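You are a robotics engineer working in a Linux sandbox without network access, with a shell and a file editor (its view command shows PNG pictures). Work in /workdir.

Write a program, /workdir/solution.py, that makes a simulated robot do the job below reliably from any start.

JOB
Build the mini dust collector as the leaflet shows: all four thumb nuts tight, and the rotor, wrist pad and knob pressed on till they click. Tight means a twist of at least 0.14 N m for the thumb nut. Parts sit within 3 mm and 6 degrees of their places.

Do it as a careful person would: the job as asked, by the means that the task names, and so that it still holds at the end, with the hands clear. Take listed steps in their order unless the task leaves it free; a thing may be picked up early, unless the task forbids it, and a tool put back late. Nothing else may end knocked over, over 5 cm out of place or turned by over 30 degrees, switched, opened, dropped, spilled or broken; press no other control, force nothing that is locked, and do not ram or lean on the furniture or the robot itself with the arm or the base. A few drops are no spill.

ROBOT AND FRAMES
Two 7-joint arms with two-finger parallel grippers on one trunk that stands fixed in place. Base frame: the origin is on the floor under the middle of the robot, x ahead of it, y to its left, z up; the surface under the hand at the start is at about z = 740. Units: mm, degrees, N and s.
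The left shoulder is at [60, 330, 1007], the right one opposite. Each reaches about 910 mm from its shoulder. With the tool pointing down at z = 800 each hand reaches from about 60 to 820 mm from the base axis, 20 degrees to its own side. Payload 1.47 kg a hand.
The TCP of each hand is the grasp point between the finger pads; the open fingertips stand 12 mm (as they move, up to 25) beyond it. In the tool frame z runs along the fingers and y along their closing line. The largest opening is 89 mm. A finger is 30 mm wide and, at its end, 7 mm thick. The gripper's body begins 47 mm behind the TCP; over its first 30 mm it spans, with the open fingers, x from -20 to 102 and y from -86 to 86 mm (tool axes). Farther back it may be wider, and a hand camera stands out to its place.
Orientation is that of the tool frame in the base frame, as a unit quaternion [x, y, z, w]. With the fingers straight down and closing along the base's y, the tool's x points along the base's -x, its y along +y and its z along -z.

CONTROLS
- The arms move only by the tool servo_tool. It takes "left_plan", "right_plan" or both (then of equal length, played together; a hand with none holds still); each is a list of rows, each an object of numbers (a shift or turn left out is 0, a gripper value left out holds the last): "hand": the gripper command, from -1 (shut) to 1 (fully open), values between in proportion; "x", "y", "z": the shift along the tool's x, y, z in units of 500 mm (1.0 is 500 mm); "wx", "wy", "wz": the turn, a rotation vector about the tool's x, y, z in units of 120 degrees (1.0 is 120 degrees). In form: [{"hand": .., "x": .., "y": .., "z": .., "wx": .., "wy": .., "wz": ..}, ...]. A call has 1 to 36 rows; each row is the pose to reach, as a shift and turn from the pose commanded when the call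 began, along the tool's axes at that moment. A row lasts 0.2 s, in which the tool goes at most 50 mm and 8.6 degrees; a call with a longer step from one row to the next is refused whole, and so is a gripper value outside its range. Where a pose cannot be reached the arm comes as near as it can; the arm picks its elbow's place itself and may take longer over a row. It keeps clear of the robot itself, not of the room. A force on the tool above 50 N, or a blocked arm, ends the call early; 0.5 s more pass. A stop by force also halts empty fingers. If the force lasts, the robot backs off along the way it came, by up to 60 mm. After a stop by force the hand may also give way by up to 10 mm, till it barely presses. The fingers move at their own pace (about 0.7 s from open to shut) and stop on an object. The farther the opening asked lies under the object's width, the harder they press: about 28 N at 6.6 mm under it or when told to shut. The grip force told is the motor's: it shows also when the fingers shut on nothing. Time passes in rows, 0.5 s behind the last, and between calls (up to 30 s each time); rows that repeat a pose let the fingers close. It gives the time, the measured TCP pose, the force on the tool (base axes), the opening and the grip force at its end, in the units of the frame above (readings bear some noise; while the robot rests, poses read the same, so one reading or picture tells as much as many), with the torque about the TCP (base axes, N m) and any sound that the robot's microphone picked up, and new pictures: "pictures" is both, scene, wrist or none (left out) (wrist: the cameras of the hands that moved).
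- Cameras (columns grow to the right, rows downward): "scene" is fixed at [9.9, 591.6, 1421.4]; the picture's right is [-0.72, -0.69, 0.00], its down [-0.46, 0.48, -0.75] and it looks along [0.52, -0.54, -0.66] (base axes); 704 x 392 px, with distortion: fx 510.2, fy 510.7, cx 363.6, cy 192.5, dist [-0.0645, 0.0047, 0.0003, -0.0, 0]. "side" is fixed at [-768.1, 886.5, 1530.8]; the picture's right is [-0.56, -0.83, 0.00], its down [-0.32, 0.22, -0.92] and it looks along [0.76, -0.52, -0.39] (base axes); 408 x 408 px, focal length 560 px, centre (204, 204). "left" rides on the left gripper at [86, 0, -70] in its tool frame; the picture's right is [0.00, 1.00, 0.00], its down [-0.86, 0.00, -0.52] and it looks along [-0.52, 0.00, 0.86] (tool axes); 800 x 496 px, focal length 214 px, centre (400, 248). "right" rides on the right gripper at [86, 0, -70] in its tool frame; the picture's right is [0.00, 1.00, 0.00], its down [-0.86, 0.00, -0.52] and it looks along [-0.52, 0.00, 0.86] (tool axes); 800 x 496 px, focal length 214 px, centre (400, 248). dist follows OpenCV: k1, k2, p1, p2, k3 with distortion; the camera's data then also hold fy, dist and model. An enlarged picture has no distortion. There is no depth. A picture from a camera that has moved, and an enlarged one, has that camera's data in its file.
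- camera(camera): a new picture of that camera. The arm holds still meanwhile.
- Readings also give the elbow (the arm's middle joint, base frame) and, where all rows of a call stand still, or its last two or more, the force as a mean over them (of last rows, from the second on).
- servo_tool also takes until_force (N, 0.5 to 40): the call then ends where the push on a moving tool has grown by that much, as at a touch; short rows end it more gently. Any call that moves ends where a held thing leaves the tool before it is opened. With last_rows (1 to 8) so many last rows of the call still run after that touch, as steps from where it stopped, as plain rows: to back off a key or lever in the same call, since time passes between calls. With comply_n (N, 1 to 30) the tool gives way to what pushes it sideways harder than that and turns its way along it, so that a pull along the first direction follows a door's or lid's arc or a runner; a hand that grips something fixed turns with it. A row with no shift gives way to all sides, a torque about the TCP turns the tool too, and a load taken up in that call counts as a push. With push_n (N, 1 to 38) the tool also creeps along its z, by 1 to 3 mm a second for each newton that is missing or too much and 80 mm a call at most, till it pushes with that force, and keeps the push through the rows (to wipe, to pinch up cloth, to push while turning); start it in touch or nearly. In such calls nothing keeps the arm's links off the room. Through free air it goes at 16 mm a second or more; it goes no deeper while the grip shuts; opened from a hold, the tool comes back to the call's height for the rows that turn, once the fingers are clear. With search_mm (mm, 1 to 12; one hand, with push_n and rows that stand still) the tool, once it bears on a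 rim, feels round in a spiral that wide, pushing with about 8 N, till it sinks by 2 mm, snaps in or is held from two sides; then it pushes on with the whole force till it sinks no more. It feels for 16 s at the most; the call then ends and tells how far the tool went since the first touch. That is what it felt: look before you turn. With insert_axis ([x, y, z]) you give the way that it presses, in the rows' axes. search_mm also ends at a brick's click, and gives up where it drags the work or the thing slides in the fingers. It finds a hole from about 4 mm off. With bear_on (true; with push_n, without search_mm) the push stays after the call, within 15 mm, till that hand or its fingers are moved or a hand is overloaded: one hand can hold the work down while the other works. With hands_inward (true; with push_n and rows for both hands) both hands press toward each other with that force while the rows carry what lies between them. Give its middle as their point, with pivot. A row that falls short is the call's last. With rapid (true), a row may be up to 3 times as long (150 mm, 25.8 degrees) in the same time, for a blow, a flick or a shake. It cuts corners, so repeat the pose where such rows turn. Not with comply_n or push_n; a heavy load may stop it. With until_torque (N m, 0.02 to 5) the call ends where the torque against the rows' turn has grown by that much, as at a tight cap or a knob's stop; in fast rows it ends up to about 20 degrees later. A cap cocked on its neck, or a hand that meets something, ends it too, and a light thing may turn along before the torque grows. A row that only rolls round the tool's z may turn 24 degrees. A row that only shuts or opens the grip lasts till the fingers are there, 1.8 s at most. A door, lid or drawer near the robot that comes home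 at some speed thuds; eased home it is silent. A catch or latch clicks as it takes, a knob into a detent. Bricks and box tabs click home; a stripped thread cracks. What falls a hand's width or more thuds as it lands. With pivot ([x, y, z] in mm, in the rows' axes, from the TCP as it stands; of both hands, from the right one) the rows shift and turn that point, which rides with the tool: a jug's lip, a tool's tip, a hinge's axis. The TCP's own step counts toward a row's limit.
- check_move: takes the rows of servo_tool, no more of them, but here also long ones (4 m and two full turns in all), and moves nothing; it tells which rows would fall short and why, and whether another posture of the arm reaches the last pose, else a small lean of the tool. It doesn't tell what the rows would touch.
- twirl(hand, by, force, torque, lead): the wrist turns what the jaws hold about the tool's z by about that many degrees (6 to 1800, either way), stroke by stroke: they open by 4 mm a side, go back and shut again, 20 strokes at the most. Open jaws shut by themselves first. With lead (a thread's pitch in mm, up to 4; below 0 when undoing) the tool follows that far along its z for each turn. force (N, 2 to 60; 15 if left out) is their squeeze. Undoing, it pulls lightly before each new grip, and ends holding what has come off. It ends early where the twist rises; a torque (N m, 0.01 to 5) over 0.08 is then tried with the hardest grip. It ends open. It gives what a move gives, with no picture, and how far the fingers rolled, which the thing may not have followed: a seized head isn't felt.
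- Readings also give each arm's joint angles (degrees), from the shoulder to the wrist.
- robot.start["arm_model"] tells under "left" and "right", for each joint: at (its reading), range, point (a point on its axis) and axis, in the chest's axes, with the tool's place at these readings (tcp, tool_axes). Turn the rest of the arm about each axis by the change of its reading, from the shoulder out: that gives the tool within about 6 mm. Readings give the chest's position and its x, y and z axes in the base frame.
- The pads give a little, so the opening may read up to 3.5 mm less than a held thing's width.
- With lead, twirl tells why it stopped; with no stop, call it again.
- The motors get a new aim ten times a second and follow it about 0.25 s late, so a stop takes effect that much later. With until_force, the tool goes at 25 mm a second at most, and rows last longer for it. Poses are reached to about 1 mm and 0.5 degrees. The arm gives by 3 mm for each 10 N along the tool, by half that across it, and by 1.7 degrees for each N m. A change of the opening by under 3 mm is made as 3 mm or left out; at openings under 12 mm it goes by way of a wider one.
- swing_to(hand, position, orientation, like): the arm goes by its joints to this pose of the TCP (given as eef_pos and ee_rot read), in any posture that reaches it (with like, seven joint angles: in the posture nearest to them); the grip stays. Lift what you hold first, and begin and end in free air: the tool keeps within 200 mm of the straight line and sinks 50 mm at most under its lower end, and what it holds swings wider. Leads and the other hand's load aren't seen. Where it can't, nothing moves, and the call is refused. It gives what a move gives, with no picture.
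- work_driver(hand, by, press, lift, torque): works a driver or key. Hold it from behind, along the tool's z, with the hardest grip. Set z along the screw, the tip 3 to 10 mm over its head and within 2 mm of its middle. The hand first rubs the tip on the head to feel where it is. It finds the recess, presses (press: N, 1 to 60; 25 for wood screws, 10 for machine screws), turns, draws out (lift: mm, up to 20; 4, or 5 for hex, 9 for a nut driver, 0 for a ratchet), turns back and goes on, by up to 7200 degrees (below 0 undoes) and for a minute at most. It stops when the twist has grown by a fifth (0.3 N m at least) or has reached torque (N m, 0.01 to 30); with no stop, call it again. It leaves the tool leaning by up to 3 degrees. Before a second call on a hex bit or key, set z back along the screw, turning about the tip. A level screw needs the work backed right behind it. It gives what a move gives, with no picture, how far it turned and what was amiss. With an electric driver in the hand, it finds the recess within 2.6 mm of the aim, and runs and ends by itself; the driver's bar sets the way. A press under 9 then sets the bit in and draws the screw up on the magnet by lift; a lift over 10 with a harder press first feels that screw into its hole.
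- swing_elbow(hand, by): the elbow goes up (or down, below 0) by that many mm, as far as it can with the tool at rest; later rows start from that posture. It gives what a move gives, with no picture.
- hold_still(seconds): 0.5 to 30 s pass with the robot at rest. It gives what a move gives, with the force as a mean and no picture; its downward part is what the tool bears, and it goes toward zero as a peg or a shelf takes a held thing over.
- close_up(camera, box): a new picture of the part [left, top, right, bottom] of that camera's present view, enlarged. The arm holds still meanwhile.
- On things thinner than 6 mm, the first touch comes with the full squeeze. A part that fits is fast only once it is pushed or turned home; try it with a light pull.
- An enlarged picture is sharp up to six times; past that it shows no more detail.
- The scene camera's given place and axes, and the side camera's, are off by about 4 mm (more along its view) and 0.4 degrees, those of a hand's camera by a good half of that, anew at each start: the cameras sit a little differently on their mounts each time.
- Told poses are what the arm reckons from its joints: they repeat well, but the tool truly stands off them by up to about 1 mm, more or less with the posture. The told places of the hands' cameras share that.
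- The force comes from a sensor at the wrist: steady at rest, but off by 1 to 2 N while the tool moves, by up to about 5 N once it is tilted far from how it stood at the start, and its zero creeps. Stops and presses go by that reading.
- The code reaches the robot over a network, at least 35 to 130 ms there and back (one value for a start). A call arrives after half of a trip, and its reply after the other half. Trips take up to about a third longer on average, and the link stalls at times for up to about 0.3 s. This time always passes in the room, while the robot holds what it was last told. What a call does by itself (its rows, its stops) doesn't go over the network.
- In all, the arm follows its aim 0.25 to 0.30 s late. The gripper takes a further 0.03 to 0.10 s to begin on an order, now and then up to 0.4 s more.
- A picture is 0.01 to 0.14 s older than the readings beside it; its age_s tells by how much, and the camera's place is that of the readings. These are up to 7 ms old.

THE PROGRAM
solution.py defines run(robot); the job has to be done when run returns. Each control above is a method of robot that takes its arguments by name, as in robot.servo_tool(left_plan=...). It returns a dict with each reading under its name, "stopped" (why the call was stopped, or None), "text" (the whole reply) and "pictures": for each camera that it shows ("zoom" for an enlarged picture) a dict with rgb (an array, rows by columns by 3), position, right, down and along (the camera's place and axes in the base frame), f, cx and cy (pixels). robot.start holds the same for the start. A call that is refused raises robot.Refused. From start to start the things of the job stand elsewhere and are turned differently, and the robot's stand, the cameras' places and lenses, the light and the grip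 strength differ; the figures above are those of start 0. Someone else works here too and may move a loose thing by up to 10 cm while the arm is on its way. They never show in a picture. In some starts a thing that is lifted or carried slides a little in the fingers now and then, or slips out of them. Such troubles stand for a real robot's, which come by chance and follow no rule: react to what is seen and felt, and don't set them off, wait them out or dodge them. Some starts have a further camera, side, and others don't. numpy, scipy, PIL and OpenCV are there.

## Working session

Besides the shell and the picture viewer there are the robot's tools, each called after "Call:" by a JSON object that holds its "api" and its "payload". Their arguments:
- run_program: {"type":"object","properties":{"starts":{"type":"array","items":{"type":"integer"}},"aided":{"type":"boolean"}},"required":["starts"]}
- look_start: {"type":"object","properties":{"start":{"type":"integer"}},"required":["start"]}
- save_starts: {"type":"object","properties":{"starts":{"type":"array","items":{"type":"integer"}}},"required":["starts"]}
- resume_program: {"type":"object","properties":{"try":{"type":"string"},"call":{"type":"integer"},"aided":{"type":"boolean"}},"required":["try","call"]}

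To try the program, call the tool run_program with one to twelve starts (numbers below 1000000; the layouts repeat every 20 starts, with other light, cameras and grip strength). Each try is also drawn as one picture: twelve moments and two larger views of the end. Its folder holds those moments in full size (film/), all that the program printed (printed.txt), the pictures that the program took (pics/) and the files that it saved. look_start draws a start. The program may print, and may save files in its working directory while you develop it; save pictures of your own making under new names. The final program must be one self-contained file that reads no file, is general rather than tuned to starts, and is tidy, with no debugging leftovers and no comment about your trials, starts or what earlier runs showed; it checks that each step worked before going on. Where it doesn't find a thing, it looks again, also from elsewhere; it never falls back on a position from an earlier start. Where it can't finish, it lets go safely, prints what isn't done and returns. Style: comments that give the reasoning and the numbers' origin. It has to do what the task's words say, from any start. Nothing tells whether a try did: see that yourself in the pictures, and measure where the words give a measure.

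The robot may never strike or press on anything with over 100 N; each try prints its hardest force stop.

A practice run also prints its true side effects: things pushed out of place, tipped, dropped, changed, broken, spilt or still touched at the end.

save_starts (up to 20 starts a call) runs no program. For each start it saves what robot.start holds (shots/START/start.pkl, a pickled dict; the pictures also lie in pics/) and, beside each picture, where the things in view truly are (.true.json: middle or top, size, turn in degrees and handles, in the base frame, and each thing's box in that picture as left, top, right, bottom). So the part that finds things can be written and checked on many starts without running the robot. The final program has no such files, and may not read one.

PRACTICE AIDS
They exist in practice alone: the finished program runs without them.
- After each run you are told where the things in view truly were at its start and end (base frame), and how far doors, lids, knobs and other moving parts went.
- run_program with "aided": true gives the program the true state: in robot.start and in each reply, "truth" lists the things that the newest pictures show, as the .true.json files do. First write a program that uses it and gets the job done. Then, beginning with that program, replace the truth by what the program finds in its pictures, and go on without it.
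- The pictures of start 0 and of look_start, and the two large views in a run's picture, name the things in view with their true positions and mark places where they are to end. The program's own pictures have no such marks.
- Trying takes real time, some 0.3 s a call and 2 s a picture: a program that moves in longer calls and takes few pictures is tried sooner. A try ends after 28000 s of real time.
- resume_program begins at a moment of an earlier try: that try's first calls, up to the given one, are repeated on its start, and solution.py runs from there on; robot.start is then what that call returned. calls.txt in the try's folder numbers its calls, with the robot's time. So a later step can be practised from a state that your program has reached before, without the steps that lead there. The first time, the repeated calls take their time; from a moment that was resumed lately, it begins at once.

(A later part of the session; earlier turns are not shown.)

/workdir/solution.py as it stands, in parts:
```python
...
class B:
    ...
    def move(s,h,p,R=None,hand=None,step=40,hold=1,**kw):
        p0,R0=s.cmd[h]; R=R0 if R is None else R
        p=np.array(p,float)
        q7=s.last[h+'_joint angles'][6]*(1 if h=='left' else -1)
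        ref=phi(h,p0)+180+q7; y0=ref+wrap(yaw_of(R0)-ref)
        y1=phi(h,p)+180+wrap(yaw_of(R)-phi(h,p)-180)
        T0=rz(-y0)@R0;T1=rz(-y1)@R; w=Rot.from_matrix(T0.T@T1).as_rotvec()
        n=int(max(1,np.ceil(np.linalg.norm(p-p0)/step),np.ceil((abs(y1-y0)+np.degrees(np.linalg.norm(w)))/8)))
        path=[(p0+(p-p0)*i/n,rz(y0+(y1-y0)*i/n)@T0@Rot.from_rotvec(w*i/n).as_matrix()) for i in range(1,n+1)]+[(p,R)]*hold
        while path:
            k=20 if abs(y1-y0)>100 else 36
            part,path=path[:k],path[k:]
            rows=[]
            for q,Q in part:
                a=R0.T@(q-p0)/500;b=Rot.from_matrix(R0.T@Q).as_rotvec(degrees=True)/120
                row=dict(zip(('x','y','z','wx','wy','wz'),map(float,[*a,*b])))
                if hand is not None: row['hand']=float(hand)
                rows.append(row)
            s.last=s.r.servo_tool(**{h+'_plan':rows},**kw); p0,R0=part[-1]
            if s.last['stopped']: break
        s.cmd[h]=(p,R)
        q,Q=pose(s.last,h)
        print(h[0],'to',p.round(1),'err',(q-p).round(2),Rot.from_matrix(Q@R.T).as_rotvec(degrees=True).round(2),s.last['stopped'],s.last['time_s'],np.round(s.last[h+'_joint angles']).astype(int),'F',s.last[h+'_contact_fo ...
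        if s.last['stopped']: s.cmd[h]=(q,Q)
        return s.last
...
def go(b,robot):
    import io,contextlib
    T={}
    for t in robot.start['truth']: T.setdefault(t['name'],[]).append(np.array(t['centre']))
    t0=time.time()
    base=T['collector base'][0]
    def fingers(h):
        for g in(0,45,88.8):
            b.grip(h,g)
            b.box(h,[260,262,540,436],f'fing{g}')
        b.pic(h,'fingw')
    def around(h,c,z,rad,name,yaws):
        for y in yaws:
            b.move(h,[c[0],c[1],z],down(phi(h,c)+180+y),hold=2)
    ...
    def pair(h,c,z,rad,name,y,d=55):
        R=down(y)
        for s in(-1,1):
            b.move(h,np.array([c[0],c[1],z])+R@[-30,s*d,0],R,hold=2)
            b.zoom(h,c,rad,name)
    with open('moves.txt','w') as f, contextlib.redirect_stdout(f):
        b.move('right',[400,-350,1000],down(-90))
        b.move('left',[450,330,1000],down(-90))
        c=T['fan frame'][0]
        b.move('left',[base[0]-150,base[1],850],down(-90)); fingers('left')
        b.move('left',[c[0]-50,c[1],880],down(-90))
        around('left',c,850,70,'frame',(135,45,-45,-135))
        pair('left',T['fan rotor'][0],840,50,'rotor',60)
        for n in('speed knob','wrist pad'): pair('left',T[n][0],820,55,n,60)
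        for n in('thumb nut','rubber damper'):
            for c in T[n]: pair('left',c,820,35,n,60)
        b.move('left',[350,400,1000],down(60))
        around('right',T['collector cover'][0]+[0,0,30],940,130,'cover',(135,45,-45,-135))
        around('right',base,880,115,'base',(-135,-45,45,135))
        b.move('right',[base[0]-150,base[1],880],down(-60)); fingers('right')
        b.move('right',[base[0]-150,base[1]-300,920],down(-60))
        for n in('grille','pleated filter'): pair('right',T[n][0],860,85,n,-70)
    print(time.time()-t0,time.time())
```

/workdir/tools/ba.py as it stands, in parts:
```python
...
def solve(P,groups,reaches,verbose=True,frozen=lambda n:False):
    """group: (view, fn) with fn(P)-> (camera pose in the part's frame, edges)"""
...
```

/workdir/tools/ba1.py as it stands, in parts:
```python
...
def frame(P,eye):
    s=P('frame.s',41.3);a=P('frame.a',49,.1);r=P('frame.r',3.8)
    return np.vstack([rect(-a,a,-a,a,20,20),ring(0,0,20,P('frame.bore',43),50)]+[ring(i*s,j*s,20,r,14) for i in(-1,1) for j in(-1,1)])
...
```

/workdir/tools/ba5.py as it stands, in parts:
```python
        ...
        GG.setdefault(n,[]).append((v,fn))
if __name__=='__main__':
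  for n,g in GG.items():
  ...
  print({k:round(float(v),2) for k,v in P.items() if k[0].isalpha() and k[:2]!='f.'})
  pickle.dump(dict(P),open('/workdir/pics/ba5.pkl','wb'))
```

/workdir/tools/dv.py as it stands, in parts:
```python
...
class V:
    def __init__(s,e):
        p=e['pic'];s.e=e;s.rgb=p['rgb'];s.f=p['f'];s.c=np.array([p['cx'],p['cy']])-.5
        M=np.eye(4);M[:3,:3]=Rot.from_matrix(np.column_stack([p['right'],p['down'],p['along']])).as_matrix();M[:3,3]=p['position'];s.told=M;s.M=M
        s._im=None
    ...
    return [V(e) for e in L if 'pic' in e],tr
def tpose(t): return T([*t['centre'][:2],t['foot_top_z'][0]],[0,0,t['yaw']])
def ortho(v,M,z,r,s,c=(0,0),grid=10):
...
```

View /workdir/pics/a.png

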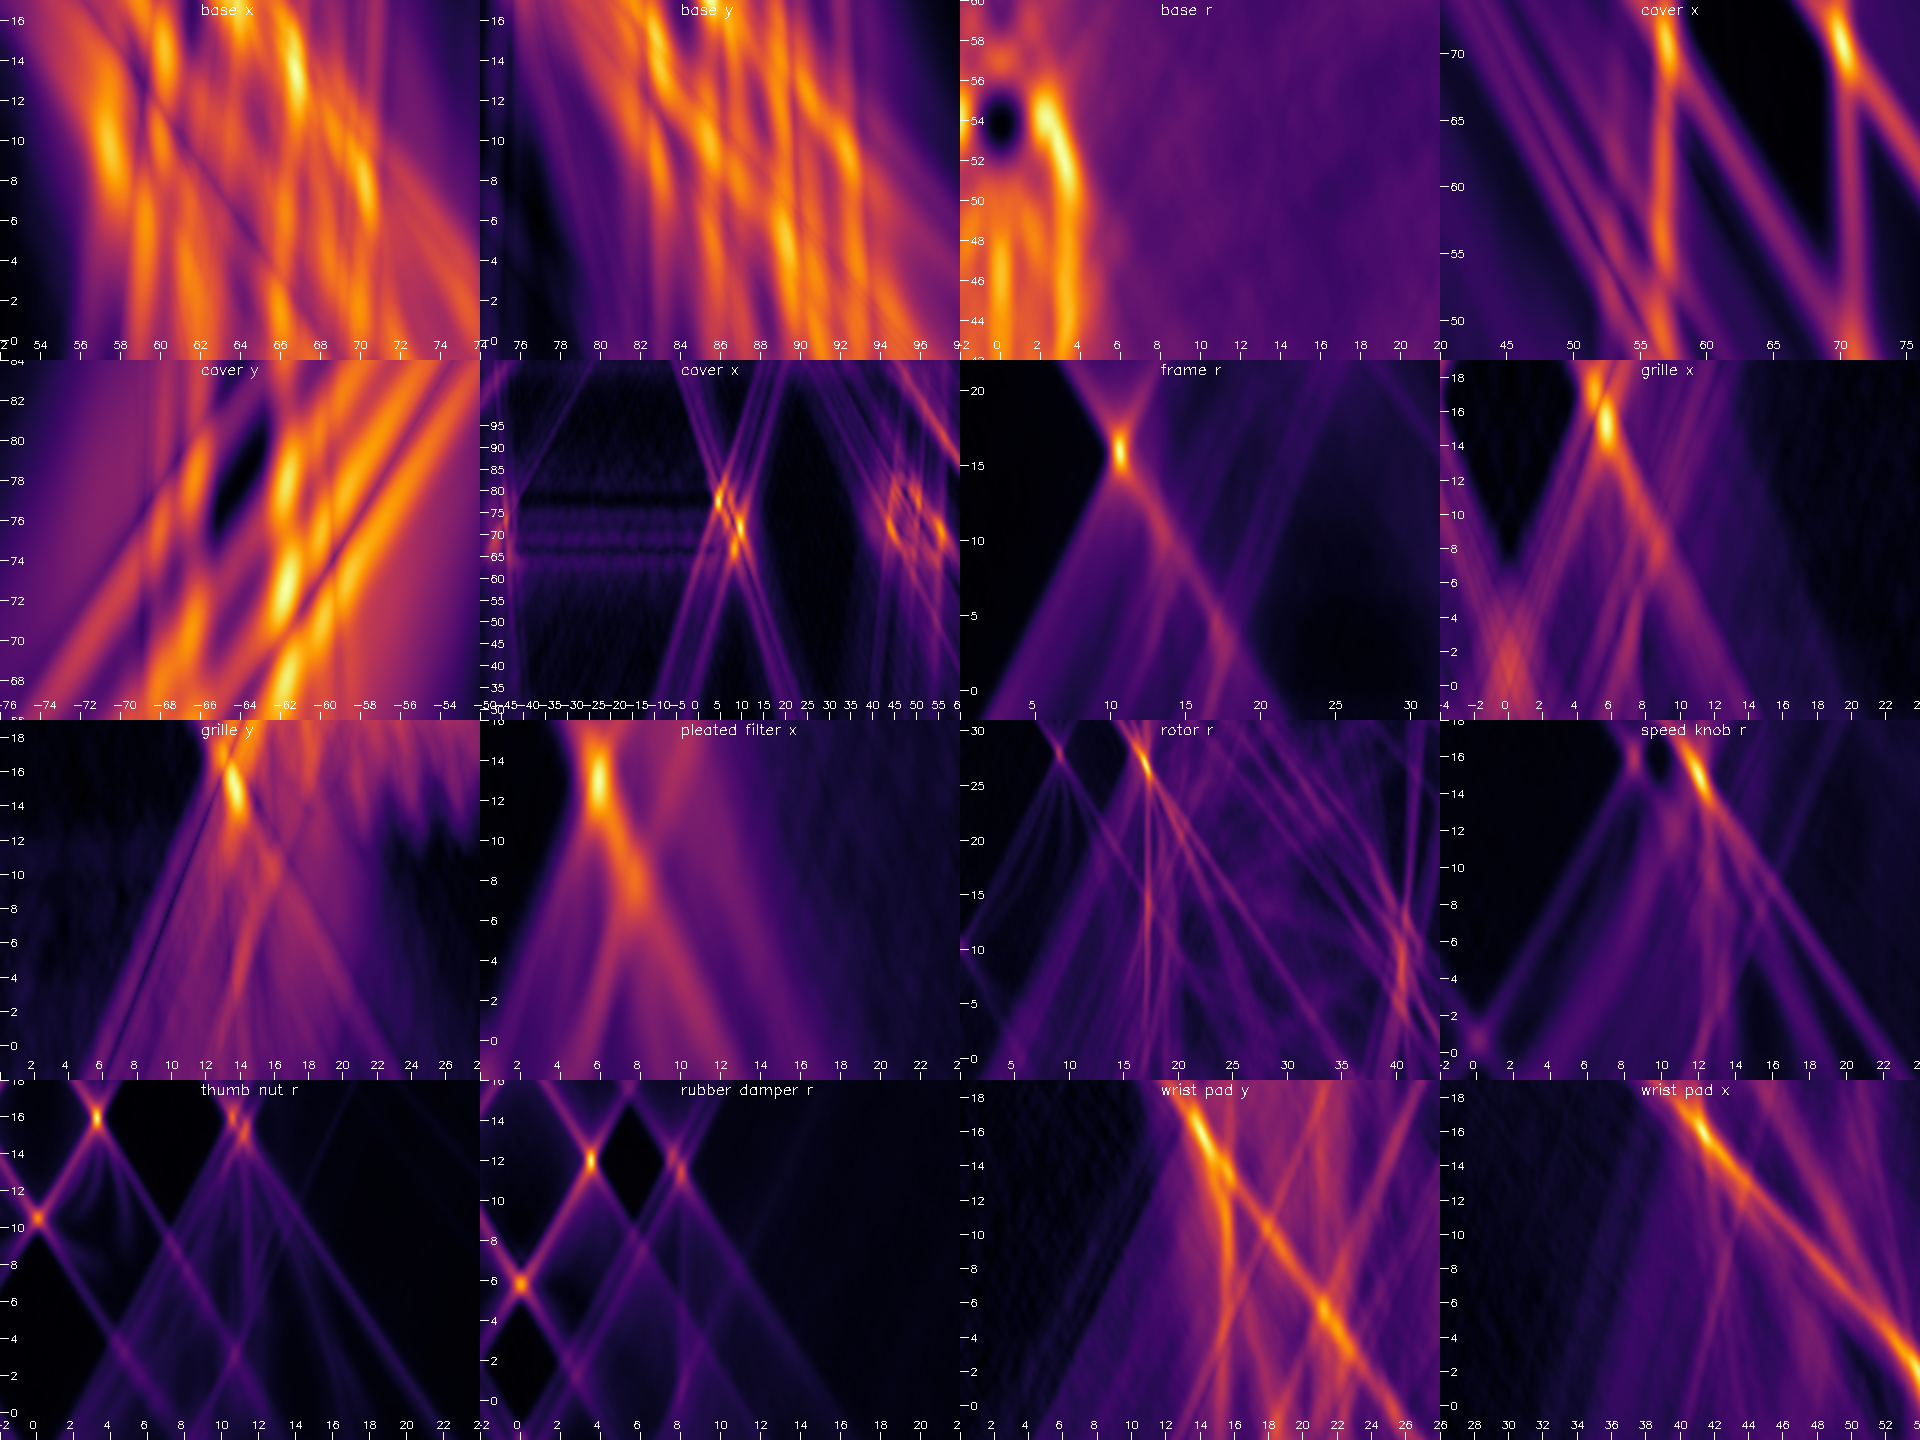

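```bash
cd /workdir
cat > src/00_head.py <<'E'
"""Build the mini dust collector in the order of its leaflet.

The leaflet's steps: 1 base, 2 four dampers on the studs, 3 fan frame, 4 four thumb nuts,
5 rotor, 6 cover (its deck over the power block), 7 filter, 8 grille (both with their
middle bar along the box), 9 knob and wrist pad.

Everything is found with the hand cameras. Colour tells roughly where a part lies; its pose
comes from fitting the edges of its measured shape to enlarged pictures. A part is measured
again in the fingers, set in by feel, and then checked in its place.

Units are mm, degrees, N and N m. A pose is a 4 x 4 matrix.
"""
import itertools
from functools import lru_cache

import cv2
import numpy as np
from scipy.spatial import ConvexHull
from scipy.spatial.transform import Rotation


class Trouble(Exception):
    """An attempt did not work; it may be tried again."""

E
cat > src/10_geom.py <<'E'

# ---------------------------------------------------------------- geometry

inv = np.linalg.inv
norm = np.linalg.norm


def shift(x=0.0, y=0.0, z=0.0):
    pose = np.eye(4)
    pose[:3, 3] = x, y, z
    return pose


def turn(x=0.0, y=0.0, z=0.0):
    """The turn by a rotation vector."""
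    pose = np.eye(4)
    pose[:3, :3] = cv2.Rodrigues(np.radians([x, y, z]))[0]
    return pose


def apply(pose, points):
    return np.asarray(points, float) @ pose[:3, :3].T + pose[:3, 3]


def unit(vectors):
    return vectors / np.maximum(norm(vectors, axis=-1, keepdims=True), 1e-9)


def wrap(angle):
    return (angle + 180) % 360 - 180


def bearing(vector):
    return np.degrees(np.arctan2(vector[1], vector[0]))


def rotvec(pose):
    return Rotation.from_matrix(pose[:3, :3]).as_rotvec(degrees=True)


def yaw_of(pose):
    """The turn about the vertical, read off the y axis (a hand's closing line)."""
    return wrap(bearing(pose[:3, 1]) - 90)


def tilt_of(pose):
    return np.degrees(np.arccos(np.clip(pose[2, 2], -1, 1)))


def level(pose):
    return shift(*pose[:3, 3]) @ turn(z=yaw_of(pose))


def about(point, motion):
    return shift(*point) @ motion @ shift(*-np.asarray(point))


def grid(*axes):
    return np.stack(np.meshgrid(*axes, indexing="ij"), -1).reshape(-1, len(axes))


def steps(limit, step):
    """Values from -limit to limit, zero among them."""
    count = int(limit / step + 1e-6)
    return np.arange(-count, count + 1) * step

E
cat > src/20_shapes.py <<'E'

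# ---------------------------------------------------------------- shapes

class Body:
    """A convex body: the hull of some points, grown by the radius of its rounded edges."""

    def __init__(self, points, rounding=0.0):
        self.points = np.asarray(points, float)
        self.rounding = rounding
        self.planes = np.unique(ConvexHull(self.points).equations.round(6), axis=0)
        self.middle = self.points.mean(0)
        self.radius = norm(self.points - self.middle, axis=1).max() + rounding

    def heights(self, points):
        """How far the points lie outside each face."""
        return points @ self.planes[:, :3].T + self.planes[:, 3] - self.rounding

    def hides(self, eye, points, margin):
        """Which lines of sight from the eye to the points pass through the grown body."""
        start = self.heights(eye) - margin
        change = self.heights(points) - margin - start
        cross = -start / np.where(np.abs(change) < 1e-9, 1e-9, change)
        falling = change <= -1e-9
        enter = np.where(falling, cross, 0).max(1)
        leave = np.where(falling, 1, cross).min(1)
        return enter < leave

    def outline(self, eye, spacing):
        """Edge samples round the body as the eye sees it."""
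        along = unit(self.middle - eye)
        across = unit(np.cross(along, np.eye(3)[np.abs(along).argmin()]))
        seen = (self.points - eye) @ np.column_stack([across, np.cross(along, across), along])
        corners = self.points[ConvexHull(seen[:, :2] / seen[:, 2:]).vertices]
        edges = chain(np.vstack([corners, corners[:1]]), spacing)
        edges[:, :3] += self.rounding * unit(np.cross(edges[:, 3:], edges[:, :3] - eye))
        return edges


def chain(corners, spacing):
    """Edge samples (a point and a direction in each row) along a line of corners."""
    corners = np.asarray(corners, float)
    sides = np.diff(corners, axis=0)
    ends = np.concatenate([[0], np.cumsum(norm(sides, axis=1))])
    count = max(3, int(ends[-1] / spacing))
    at = (np.arange(count) + 0.5) * ends[-1] / count
    side = np.searchsorted(ends, at) - 1
    way = unit(sides[side])
    return np.hstack([corners[side] + way * (at - ends[side])[:, None], way])


def circle(radius, z, x=0.0, y=0.0, count=48):
    angle = np.linspace(0, 2 * np.pi, count + 1)
    return np.column_stack([x + radius * np.cos(angle), y + radius * np.sin(angle),
                            np.full(count + 1, z)])


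def ring(radius, z, x=0.0, y=0.0):
    return chain(circle(radius, z, x, y, 96), max(0.9, radius / 8))


def rectangle(xs, ys, z):
    return chain([(xs[i], ys[j], z) for i, j in ((0, 0), (1, 0), (1, 1), (0, 1), (0, 0))], 4)


def box(xs, ys, zs, rounding=0.0):
    return Body(grid(*[(min(v) + rounding, max(v) - rounding) for v in (xs, ys, zs)]), rounding)


def drum(radius, zs, x=0.0, y=0.0, rounding=0.0):
    ends = (zs[0] + rounding, zs[1] - rounding)
    return Body(np.vstack([circle(radius - rounding, z, x, y)[1:] for z in ends]), rounding)


class Shape:
    """What the cameras see of a thing and what a hand must keep clear of.

    bodies are solid and show their outline; fillers are solid only; skins show an outline
    only; marks are edge samples that lie on the surface.
    """

    def __init__(self, bodies=(), marks=(), fillers=(), skins=()):
        self.solids = [*bodies, *fillers]
        self.outlined = [*bodies, *skins]
        self.marks = list(marks)
        every = [*self.solids, *skins]
        low = np.min([b.points.min(0) - b.rounding for b in every], axis=0)
        high = np.max([b.points.max(0) + b.rounding for b in every], axis=0)
        self.corners = grid(*zip(low, high))
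        self.middle = (low + high) / 2
        self.size = high - low
        self.radius = max(norm((b.points - self.middle)[:, :2], axis=1).max() + b.rounding
                          for b in every)

    def hides(self, eye, points, margin):
        hidden = np.zeros(len(points), bool)
        for body in self.solids:
            # The faces of a rounded body meet in corners that the body itself lacks.
            hidden |= body.hides(eye, points, margin - 0.45 * body.rounding)
        return hidden

    def edges(self, eye):
        edges = np.vstack([b.outline(eye, np.clip(b.radius / 14, 0.9, 4)) for b in self.outlined]
                          + self.marks)
        return edges[~self.hides(eye, edges[:, :3], -0.15)]


# The parts' sizes are measured from calibrated pictures. Each part's origin is the middle of
# its foot; y runs along the box, from the power block or deck toward the fan.
BOTH = np.array([-1, 1])
FAN_Y = 22.0
HOLES = grid(41.25 * BOTH, 41.25 * BOTH)
STUDS = HOLES + [0, FAN_Y]
STUD_TOP = 54.0
MAT_HEIGHT = 6.0

PLATE = box(70 * BOTH, 92.5 * BOTH, (0, 8))
POWER_BLOCK = box(33 * BOTH, (-75.3, -42.3), (8, 22.3), 0.8)
LIPS = ([box((60 * s, 66.6 * s), 79 * BOTH, (8, 16)) for s in BOTH]
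        + [box(57 * BOTH, (82.6 * s, 89.1 * s), (8, 16)) for s in BOTH])
STUD_BODIES = [Body(np.vstack([circle(r, z, x, y, 24)[1:]
                               for r, z in ((2.95, 10), (2.95, 52), (2.2, STUD_TOP))]))
               for x, y in STUDS]
COVER_WALLS = ([box((57 * s, 70 * s), 92.5 * BOTH, (0, 71)) for s in BOTH]
               + [box(70 * BOTH, ys, (0, 71)) for ys in ((-92.5, -35), (79, 92.5))])
FRAME_WALLS = [Body(apply(turn(z=angle), grid(xs, ys, (0, 20))))
               for start, xs, ys in ((0, (43.2, 49), (-49, 49)), (45, (43.2, 56), (-13, 13)))
               for angle in range(start, 360, 90)]
FILTER_WALLS = [Body(apply(turn(z=angle), grid((52, 56), (-56, 56), (0, 13))))
                for angle in range(0, 360, 90)]

SHAPES = {
    "base": Shape([PLATE, POWER_BLOCK, *STUD_BODIES], [ring(7.1, 10, x, y) for x, y in STUDS],
                  LIPS),
    "damper": Shape([drum(8, (0, 12), rounding=0.7)], [ring(3.5, 0), ring(3.5, 12)]),
    "frame": Shape(marks=[ring(43.1, 20), ring(10.6, 16), *[ring(3.75, 20, x, y) for x, y in HOLES]],
                   fillers=[*FRAME_WALLS, drum(12, (0, 16), rounding=1.5)],
                   skins=[box(49 * BOTH, 49 * BOTH, (0, 20), 0.5)]),
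    "nut": Shape([drum(11.1, (3.3, 16), rounding=0.8), drum(6.8, (0, 4), rounding=0.5)],
                 [ring(3.2, 0), ring(3.2, 16)]),
    "rotor": Shape([drum(17, (13, 28), rounding=1)], [ring(9, 28)], [drum(40, (0, 15))]),
    "cover": Shape(marks=[rectangle(57 * BOTH, FAN_Y + 57 * BOTH, 71)],
                   fillers=[*COVER_WALLS, box((-43, 7), (-68, -60), (71, 78)),
                            drum(3, (71, 80), 48, -64)],
                   skins=[box(70 * BOTH, 92.5 * BOTH, (0, 71))]),
    "filter": Shape(marks=[rectangle((6 * s, 52 * s), 52 * BOTH, 13) for s in BOTH],
                    fillers=[*FILTER_WALLS, box(6 * BOTH, 56 * BOTH, (0, 13)),
                             box(56 * BOTH, 56 * BOTH, (0, 3))],
                    skins=[box(56 * BOTH, 56 * BOTH, (0, 13), 0.3)]),
    "grille": Shape([box(56 * BOTH, 56 * BOTH, (0, 3)), box(6 * BOTH, 14 * BOTH, (2, 16), 1)],
                    [rectangle((7.1 * s, 51 * s), 51 * BOTH, 3) for s in BOTH]),
    "knob": Shape([drum(12.1, (0, 16), rounding=1.5)], [ring(8.4, 16)]),
    "pad": Shape([box(42 * BOTH, 15 * BOTH, (0, 17), 3)]),
}


def fingertip(gap):
    """How far the fingertips stand beyond the TCP: they swing on links 55 mm long."""
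    return np.sqrt(55 ** 2 - (gap / 2 - 8.94) ** 2) - 30.4


@lru_cache(maxsize=None)
def hand_shape(gap):
    """The hand at an opening, in the tool frame, as measured with the hand cameras."""
    y, z = gap / 2, fingertip(gap)
    solids = [box((-24, 24.6), 58 * BOTH, (-80, -47.2)), box(38 * BOTH, 62 * BOTH, (-150, -80)),
              box((30, 116), 26 * BOTH, (-125, -72)), drum(50, (-300, -150))]
    lines = [[(24.67, -14, -47.08), (24.67, 14, -47.08)]]
    for s in BOTH:
        link = [(y + 4, z - 44), (y + 19, z - 44), (y + 34, z - 66), (y + 4, z - 66)]
        solids += [box(15.8 * BOTH, (s * y, s * (y + 6.9)), (z - 48, z), 1.5),
                   box(8 * BOTH, (s * (y + 7), s * (y + 13.9)), (z - 48, z - 10)),
                   Body([(x, s * a, b) for x in (-14, 14) for a, b in link]),
                   box(8 * BOTH, (s * 20, s * min(88, y + 60)), (-80, z - 64))]
        edges = [[(16.1, 6.95, -6), (16.1, 6.95, -17)], [(14.9, 2.9, -0.96), (14.9, 5.6, -0.96)],
                 [(8.1, 13.93, -16), (8.1, 13.93, -26)], [(10, 0.03, -1.12), (-10, 0.03, -1.12)],
                 [(-14.44, 0.03, -7), (-14.44, 0.03, -37)]]
        if gap < 50:
            edges.append([(8.37, 20.5, -46.96), (8.37, 26.5, -52.96)])
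        lines += list((np.array(edges) + [0, y, z]) * [1, s, 1])
    return Shape(marks=[chain(line, 1) for line in lines], fillers=solids)

E
cat > src/30_vision.py <<'E'

# ---------------------------------------------------------------- pictures and edge fitting

# A hand camera's told place and axes (right, down, along) in the tool frame.
TOLD_MOUNT = shift(85.65, 0, -70.7) @ turn(y=-31.2) @ turn(z=90)
PICTURE_SIZE = np.array([800, 496])
FOCAL_LENGTH = 213.7


def sample(image, pixels):
    flat = pixels.reshape(-1, pixels.shape[-2], 2).astype(np.float32)
    values = cv2.remap(image, flat, None, cv2.INTER_LINEAR, borderMode=cv2.BORDER_REPLICATE)
    return values.reshape(pixels.shape[:-1] + image.shape[2:])


class View:
    """A hand camera's picture, with the tool's pose and what may hide things in it."""

    def __init__(self, picture, mount, gap):
        told = shift(*picture["position"])
        axes = np.column_stack([picture[k] for k in ("right", "down", "along")])
        told[:3, :3] = Rotation.from_matrix(axes).as_matrix()
        self.tool = told @ inv(TOLD_MOUNT)
        self.pose = self.tool @ mount
        self.gap = gap
        self.focal = picture["f"]
        self.centre = np.array([picture["cx"], picture["cy"]]) - 0.5
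        self.rgb = np.asarray(picture["rgb"])
        self.blockers = [(hand_shape(round(gap)), self.tool)]
        self.blurred = {}

    def tones(self, blur):
        """Brightness and two colour differences, which count double: shadows change them less."""
        if blur not in self.blurred:
            mix = np.float32([[0.3, 0.5, 0.2], [2, -2, 0], [1, 1, -2]])
            self.blurred[blur] = cv2.GaussianBlur(np.float32(self.rgb) @ mix.T, (0, 0), blur)
        return self.blurred[blur]

    def project(self, points):
        seen = apply(inv(self.pose), points)
        return self.centre + self.focal * seen[..., :2] / np.maximum(seen[..., 2:], 1)

    def rays(self, pixels):
        flat = (np.asarray(pixels) - self.centre) / self.focal
        return np.concatenate([flat, np.ones_like(flat[..., :1])], -1) @ self.pose[:3, :3].T

    def scale(self, point):
        """Pixels per mm at a point."""
        return self.focal / max(apply(inv(self.pose), point)[2], 30)

    def shows(self, points):
        pixels = self.project(points)
        shown = ((pixels > 4) & (pixels < np.array(self.rgb.shape[1::-1]) - 5)).all(1)
        for shape, pose in self.blockers:
            back = inv(pose)
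            shown &= ~shape.hides(apply(back, self.pose[:3, 3]), apply(back, points), 0.3)
        return shown

    def edges(self, shape, pose):
        """The visible edge points of a shape, and the edges' normals in the picture."""
        edges = shape.edges(apply(inv(pose), self.pose[:3, 3]))
        edges = edges[self.shows(apply(pose, edges[:, :3]))]
        points = apply(pose, edges[:, :3])
        way = self.project(points + 0.01 * edges[:, 3:] @ pose[:3, :3].T) - self.project(points)
        return points, unit(way)[:, ::-1] * [1, -1]

    def nearest_edges(self, pixels, normals, reach):
        """How far along each normal the picture has its edge (NaN where it has none)."""
        offsets = steps(reach + 1.5, 0.5)
        line = pixels[:, None] + normals[:, None] * offsets[:, None]
        aside = normals[:, None, ::-1] * [1, -1]
        profile = sum(sample(self.tones(0.9), line + k * aside) for k in (-2, 0, 2)) / 3
        slope = norm(profile[:, 2:] - profile[:, :-2], axis=2)
        before, here, after = slope[:, :-2], slope[:, 1:-1], slope[:, 2:]
        offsets = offsets[2:-2]
        # Grain alone makes slopes of up to about 2.5 grey levels a pixel.
        merit = (here >= before) * (here > after) * (here > 2.5) * np.sqrt(here)
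        merit = merit * np.exp(-(offsets / reach) ** 2)
        best = np.arange(len(pixels)), merit.argmax(1)
        bend = np.minimum(before[best] - 2 * here[best] + after[best], -1e-6)
        found = offsets[best[1]] + 0.25 * (before[best] - after[best]) / bend
        return np.where(merit[best] > 0, found, np.nan)


def edge_scores(shape, pose, views, moves, step):
    """How well the shape's edges meet the pictures' edges after each of the shifts."""
    total, count = np.zeros(len(moves)), 0
    for view in views:
        points, normals = view.edges(shape, pose)
        if len(points) < 5:
            continue
        thin = slice(None, None, 1 + len(points) // 150)
        points, normals = points[thin], normals[thin]
        blur = float(np.clip(np.round(0.45 * step * view.scale(points.mean(0))), 1, 6))
        pixels = view.project(points + moves[:, None])
        tones = view.tones(blur)
        across, along = (norm(sample(tones, pixels + blur * way) - sample(tones, pixels - blur * way),
                              axis=2) for way in (normals, normals[:, ::-1] * [1, -1]))
        # Saturating, so that many true edges outweigh a few strong wrong ones.
        total += (across / (across + 2 * along + 12)).sum(1)
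        count += len(points)
    return total / max(count, 1)


def search_pose(shape, pose, views, moves, step, yaws=(0,)):
    """The best of the given shifts and turns about the vertical, and its score."""
    best = (-1.0, pose)
    for yaw in yaws:
        turned = about(apply(pose, shape.middle), turn(z=yaw)) @ pose
        scores = edge_scores(shape, turned, views, moves, step)
        if scores.max() > best[0]:
            best = (scores.max(), shift(*moves[scores.argmax()]) @ turned)
    return best


def fit_pose(shape, pose, views, slack, reach=2.0):
    """Draw a shape's edges onto the pictures' edges, from within reach (mm) of them.

    slack tells how far the pose may be off: three shifts and three turns, in base axes.
    Returns the pose and the share of its edge samples that the pictures bear out.
    """
    start, middle = pose, apply(pose, shape.middle)
    stiffness = np.diag(1 / np.asarray(slack, float) ** 2)
    change, share = np.zeros(6), 0.0
    for part in (1, 0.7, 0.45, 0.3, 0.2, 0.1):
        slopes, misses, widths = [], [], []
        for view in views:
            points, normals = view.edges(shape, pose)
            if len(points) < 5:
                continue
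            pixels = view.project(points)
            width = max(2.5, part * reach * view.scale(points.mean(0)))
            by_shift = np.column_stack([((view.project(points + 0.01 * axis) - pixels)
                                         * normals).sum(1) / 0.01 for axis in np.eye(3)])
            by_turn = np.radians(np.cross(points - middle - change[:3], by_shift))
            slopes.append(np.hstack([by_shift, by_turn]))
            misses.append(view.nearest_edges(pixels, normals, width))
            widths.append(np.full(len(points), width))
        if not slopes:
            return start, 0.0
        miss = np.concatenate(misses)
        found = np.isfinite(miss)
        slope, miss, width = np.vstack(slopes)[found], miss[found], np.concatenate(widths)[found]
        step = np.zeros(6)
        for narrowing in (1, 0.6, 0.4, 0.3):
            weight = 1 / (1 + ((miss - slope @ step) / (narrowing * width)) ** 2) ** 2
            # Neighbouring samples err alike, so each counts as good to only 2 pixels.
            weighted = slope.T * weight / 2 ** 2
            step = np.linalg.solve(weighted @ slope + stiffness, weighted @ miss - stiffness @ change)
        change += step
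        pose = about(middle, shift(*change[:3]) @ turn(*change[3:])) @ start
        # The told camera places scatter by about 0.2 mm.
        allowed = 0.6 + 0.25 * norm(slope[:, :3], axis=1)
        share = (np.abs(miss - slope @ step) < allowed).sum() / len(found)
    return pose, share


class FingerView(View):
    """A picture of the hand's own fingers, in the tool frame."""

    def __init__(self, picture, gap):
        super().__init__(picture, TOLD_MOUNT, gap)
        self.pose = TOLD_MOUNT
        self.marks = np.vstack(hand_shape(gap).marks)

    def edges(self, shape, pose):
        points = apply(pose, self.marks[:, :3])
        way = self.project(points + 0.01 * self.marks[:, 3:]) - self.project(points)
        return points, unit(way)[:, ::-1] * [1, -1]


def mount_from_fingers(views):
    """Where the camera truly sits on the hand; it is some mm off its told place."""
    shape = hand_shape(0)
    _, pose = search_pose(shape, np.eye(4), views, grid(steps(10, 1), steps(6, 1), steps(12, 1)), 1)
    pose, share = fit_pose(shape, pose, views, [3, 3, 3, 0.25, 0.25, 0.25], 1.5)
    return inv(pose) @ TOLD_MOUNT, share

E
cat > tools/build.sh <<'E'
#!/bin/sh
# build.sh [extra files appended for practice]
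cd /workdir; cat src/[0-9]*.py "$@" > solution.py; cat src/[0-9]*.py > tools/sol.py
E
chmod +x tools/build.sh; tools/build.sh; cat > tools/t1.py <<'E'
import sys,pickle,time
from sol import *
np.set_printoptions(precision=2,suppress=True,linewidth=200)
NAME={'base':'collector base','cover':'collector cover','frame':'fan frame','grille':'grille','filter':'pleated filter','rotor':'fan rotor','knob':'speed knob','nut':'thumb nut','damper':'rubber damper','pad':'wrist pad'}
B=pickle.load(open('/workdir/pics/ba5.pkl','rb'))
def load(s):
    L=pickle.load(open(f'/workdir/runs/006_start{s}/log.pkl','rb'));tr={}
    for t in L[-1]['truth']: tr.setdefault(t['name'],[]).append(t)
    M={}
    for h in('left','right'):
        vs=[FingerView(e['pic'],e['read'][h+'_finger_gap']) for e in L[:-1] if e['cam']==h and e['name'] in('fing45','fing88.8')]
        M[h],sh=mount_from_fingers(vs)
        if __name__=='__main__': print(s,h,round(sh,2),M[h][:3,3]-TOLD_MOUNT[:3,3]-[B[f'{s}{h}.p{i}'] for i in range(3)],rotvec(inv(TOLD_MOUNT)@M[h])-[B[f'{s}{h}.w{i}'] for i in range(3)])
    V={}
    for e in L[:-1]: V.setdefault(e['name'].split()[-1],[]).append(View(e['pic'],M[e['cam']],e['read'][e['cam']+'_finger_gap']))
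    return V,tr
def overlay(v,shape,pose,g=.7):
    im=(255*(v.rgb[...,::-1]/255.)**g).astype(np.uint8);p,n=v.edges(shape,pose);uv=v.project(p)
    if len(p):
      for a,e in zip(uv,v.nearest_edges(uv,n,3)): cv2.circle(im,tuple(int(x) for x in np.round(a*8)),11,(0,255,0) if abs(e)<1.5 else (0,0,255),-1,cv2.LINE_AA,3)
    return im
if __name__=='__main__':
  rng=np.random.default_rng(0)
  for s in(1,3,4,7,11,14,15,19):
    V,tr=load(s);o=[]
    for k,n in NAME.items():
        t=tr[n][0];t0=time.time()
        if t['tilt']: continue
        P=shift(*t['centre'][:2],t['foot_top_z'][0])@turn(z=t['yaw']);vs=V[k][:2];big=k in('base','cover','frame','grille','filter','pad')
        Q=shift(*rng.uniform(-4,4,2))@P@turn(z=rng.uniform(-3,3))
        sc,Q=search_pose(SHAPES[k],Q,vs,grid(steps(6,1.5),steps(6,1.5),[0]),1.5,steps(4.5,1.5) if big else(0,))
        Q,sh=fit_pose(SHAPES[k],Q,vs,[3,3,2,2,2,2])
        o.append(f"{k} {sc:.2f} {sh:.2f} {Q[:3,3]-P[:3,3]} t{tilt_of(Q):.1f}"+(f" y{wrap(yaw_of(Q)-t['yaw']):.1f}" if big else ''))
    print(' | '.join(o))
E
cd tools; time python3 t1.py
```

```text
1 left 0.99 [ 0.58 -0.82  0.13] [-0.28  0.32 -0.12]
1 right 0.96 [-0.33 -0.06 -0.1 ] [ 0.19  0.03 -0.  ]
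base 0.40 0.71 [0.64 0.23 0.54] t0.2 y0.1 | cover 0.68 0.99 [-0.36  0.13  0.07] t0.1 y0.4 | frame 0.00 0.00 [-5.15 -4.16  0.  ] t0.0 y-4.2 | grille 0.61 0.83 [-0.08 -0.37  0.22] t0.3 y0.3 | filter 0.79 1.00 [ 0.3  -0.    0.16] t0.1 y0.0 | rotor 0.00 0.00 [-8.59 -3.09  0.  ] t0.0 | knob 0.00 0.00 [-7.6  -6.62  0.  ] t0.0 | nut 0.00 0.00 [-9.01 -4.64  0.  ] t0.0 | damper 0.00 0.00 [-5.08 -6.93  0.  ] t0.0 | pad 0.00 0.00 [-2.15 -4.52  0.  ] t0.0 y-3.6
3 left 0.98 [-0.19 -0.16 -0.06] [ 0.11  0.07 -0.02]
3 right 0.99 [-0.3   0.04 -0.08] [ 0.17 -0.01  0.01]
base 0.40 0.76 [0.6  0.55 1.4 ] t0.3 y0.0 | cover 0.74 0.97 [ 0.51 -0.17 -0.23] t0.2 y0.2 | frame 0.64 0.98 [ 0.12 -0.38  0.54] t0.2 y-0.2 | grille 0.57 0.93 [ 0.54 -0.09 -0.14] t0.1 y0.1 | filter 0.79 0.95 [-0.05 -0.09  0.13] t0.0 y0.2 | rotor 0.47 0.87 [-1.51 -0.72  0.15] t0.6 | nut 0.67 0.92 [-0.4  -0.2   0.47] t1.0 | damper 0.76 1.00 [-0.32 -0.14  0.22] t0.1
4 left 0.98 [0.19 0.07 0.03] [-0.09 -0.02  0.03]
4 right 1.0 [0.54 0.09 0.1 ] [-0.26 -0.04  0.  ]
base 0.00 0.00 [-7.31 -8.8   0.  ] t0.0 y-4.8 | cover 0.00 0.00 [-3.63 -8.15  0.  ] t0.0 y-7.2 | frame 0.61 0.98 [0.74 0.61 0.35] t0.1 y0.0 | grille 0.00 0.00 [-5.36 -7.61  0.  ] t0.0 y-3.5 | filter 0.00 0.00 [-8.4  -2.46  0.  ] t0.0 y-5.3 | rotor 0.54 0.99 [-0.41 -0.43  0.1 ] t0.6 | knob 0.55 0.81 [0.08 0.38 0.14] t0.1 | nut 0.66 0.90 [0.65 0.39 0.1 ] t0.9 | pad 0.67 0.74 [ 0.05  0.61 -0.96] t0.4 y-0.5
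7 left 0.96 [ 0.36 -0.1   0.1 ] [-0.2   0.05  0.  ]
7 right 0.99 [-0.31 -0.39 -0.08] [ 0.17  0.15 -0.09]
base 0.42 0.71 [0.25 0.15 1.08] t0.2 y0.2 | cover 0.68 1.00 [-0.09  0.67 -0.82] t0.1 y-0.1 | frame 0.60 0.94 [ 0.49  2.09 -0.77] t0.2 y-0.4 | grille 0.59 0.92 [-0.83  0.23 -0.56] t0.3 y0.5 | filter 0.81 0.87 [-0.24  1.31 -0.44] t0.0 y0.7 | rotor 0.50 1.00 [-1.46  0.13 -0.41] t0.6 | nut 0.68 0.86 [-0.61  1.39 -0.05] t1.1 | pad 0.68 0.82 [-0.46  1.94 -1.27] t1.7 y0.2
11 left 1.0 [-0.24  0.14 -0.03] [ 0.11 -0.04  0.05]
11 right 0.73 [-0.3   0.04 -1.19] [0.22 0.01 0.05]
base 0.42 0.75 [ 0.34 -0.22  0.46] t0.5 y0.2 | cover 0.70 0.91 [-0.49 -0.21  0.52] t0.3 y-0.6 | frame 0.59 0.98 [ 0.67  0.75 -0.3 ] t0.3 y0.3 | rotor 0.43 0.74 [-0.92  0.2  -0.49] t0.5 | knob 0.53 0.78 [0.31 0.15 0.01] t0.2 | nut 0.67 0.91 [-0.07  0.04 -0.03] t0.8 | damper 0.65 0.74 [-0.    0.18 -0.55] t0.8 | pad 0.72 0.75 [ 0.11  0.33 -1.3 ] t0.3 y0.3
14 left 1.0 [-0.3   0.13 -0.05] [ 0.15 -0.05  0.03]
14 right 0.98 [-0.27 -0.21 -0.1 ] [ 0.17  0.09 -0.04]
base 0.40 0.72 [ 0.01 -0.89 -0.81] t0.5 y-0.2 | cover 0.67 0.97 [-0.41 -0.19 -1.08] t0.1 y-0.1 | frame 0.00 0.00 [-6.7  -3.46  0.  ] t0.0 y-3.7 | grille 0.52 0.82 [-0.74 -0.33 -0.73] t0.2 y-0.4 | filter 0.80 0.98 [-1.01  0.71 -0.35] t0.2 y0.0 | rotor 0.00 0.00 [-6.75 -2.72  0.  ] t0.0 | knob 0.00 0.00 [-3.42 -6.68  0.  ] t0.0 | damper 0.00 0.00 [-9.92 -7.08  0.  ] t0.0 | pad 0.00 0.00 [-4.78 -7.81  0.  ] t0.0 y-3.3
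15 left 0.98 [0.45 0.3  0.16] [-0.26 -0.12  0.06]
15 right 0.99 [ 0.1  -0.11  0.05] [-0.08  0.03 -0.04]
base 0.41 0.68 [ 0.75 -0.4   1.47] t0.5 y0.5 | cover 0.68 1.00 [-0.08 -0.44  0.18] t0.1 y-0.2 | frame 0.56 0.91 [-0.24 -0.3   0.38] t0.2 y-0.4 | grille 0.63 0.83 [-0.07 -0.24 -0.07] t0.1 y-0.4 | filter 0.81 1.00 [ 0.18  0.4  -0.29] t0.2 y-0.2 | rotor 0.50 0.90 [ 0.17 -0.9   0.2 ] t0.5 | knob 0.69 0.95 [ 0.46  0.47 -0.33] t0.7 | nut 0.69 0.87 [0.53 0.24 0.46] t0.9 | damper 0.71 1.00 [0.57 0.54 0.07] t0.4 | pad 0.70 0.80 [ 0.47  0.76 -0.26] t2.0 y-0.5
19 left 0.96 [-0.03 -0.07 -0.05] [0.05 0.04 0.01]
19 right 1.0 [-0.11 -0.19 -0.05] [ 0.08  0.06 -0.06]
base 0.00 0.00 [-6.84 -2.72  0.  ] t0.0 y-4.1 | cover 0.00 0.00 [-5.37 -8.45  0.  ] t0.0 y-4.3 | frame 0.00 0.00 [-5.81 -9.29  0.  ] t0.0 y-1.6 | grille 0.00 0.00 [-5.43 -9.95  0.  ] t0.0 y-2.9 | filter 0.00 0.00 [-2.17 -5.28  0.  ] t0.0 y-5.6 | rotor 0.00 0.00 [-8.5  -4.62  0.  ] t0.0 | knob 0.00 0.00 [-5.38 -5.18  0.  ] t0.0 | nut 0.00 0.00 [-9.42 -6.    0.  ] t0.0 | pad 0.00 0.00 [-8.58 -6.9   0.  ] t0.0 y-7.1
real	0m6.979s
user	0m6.772s
sys	0m0.688s
```

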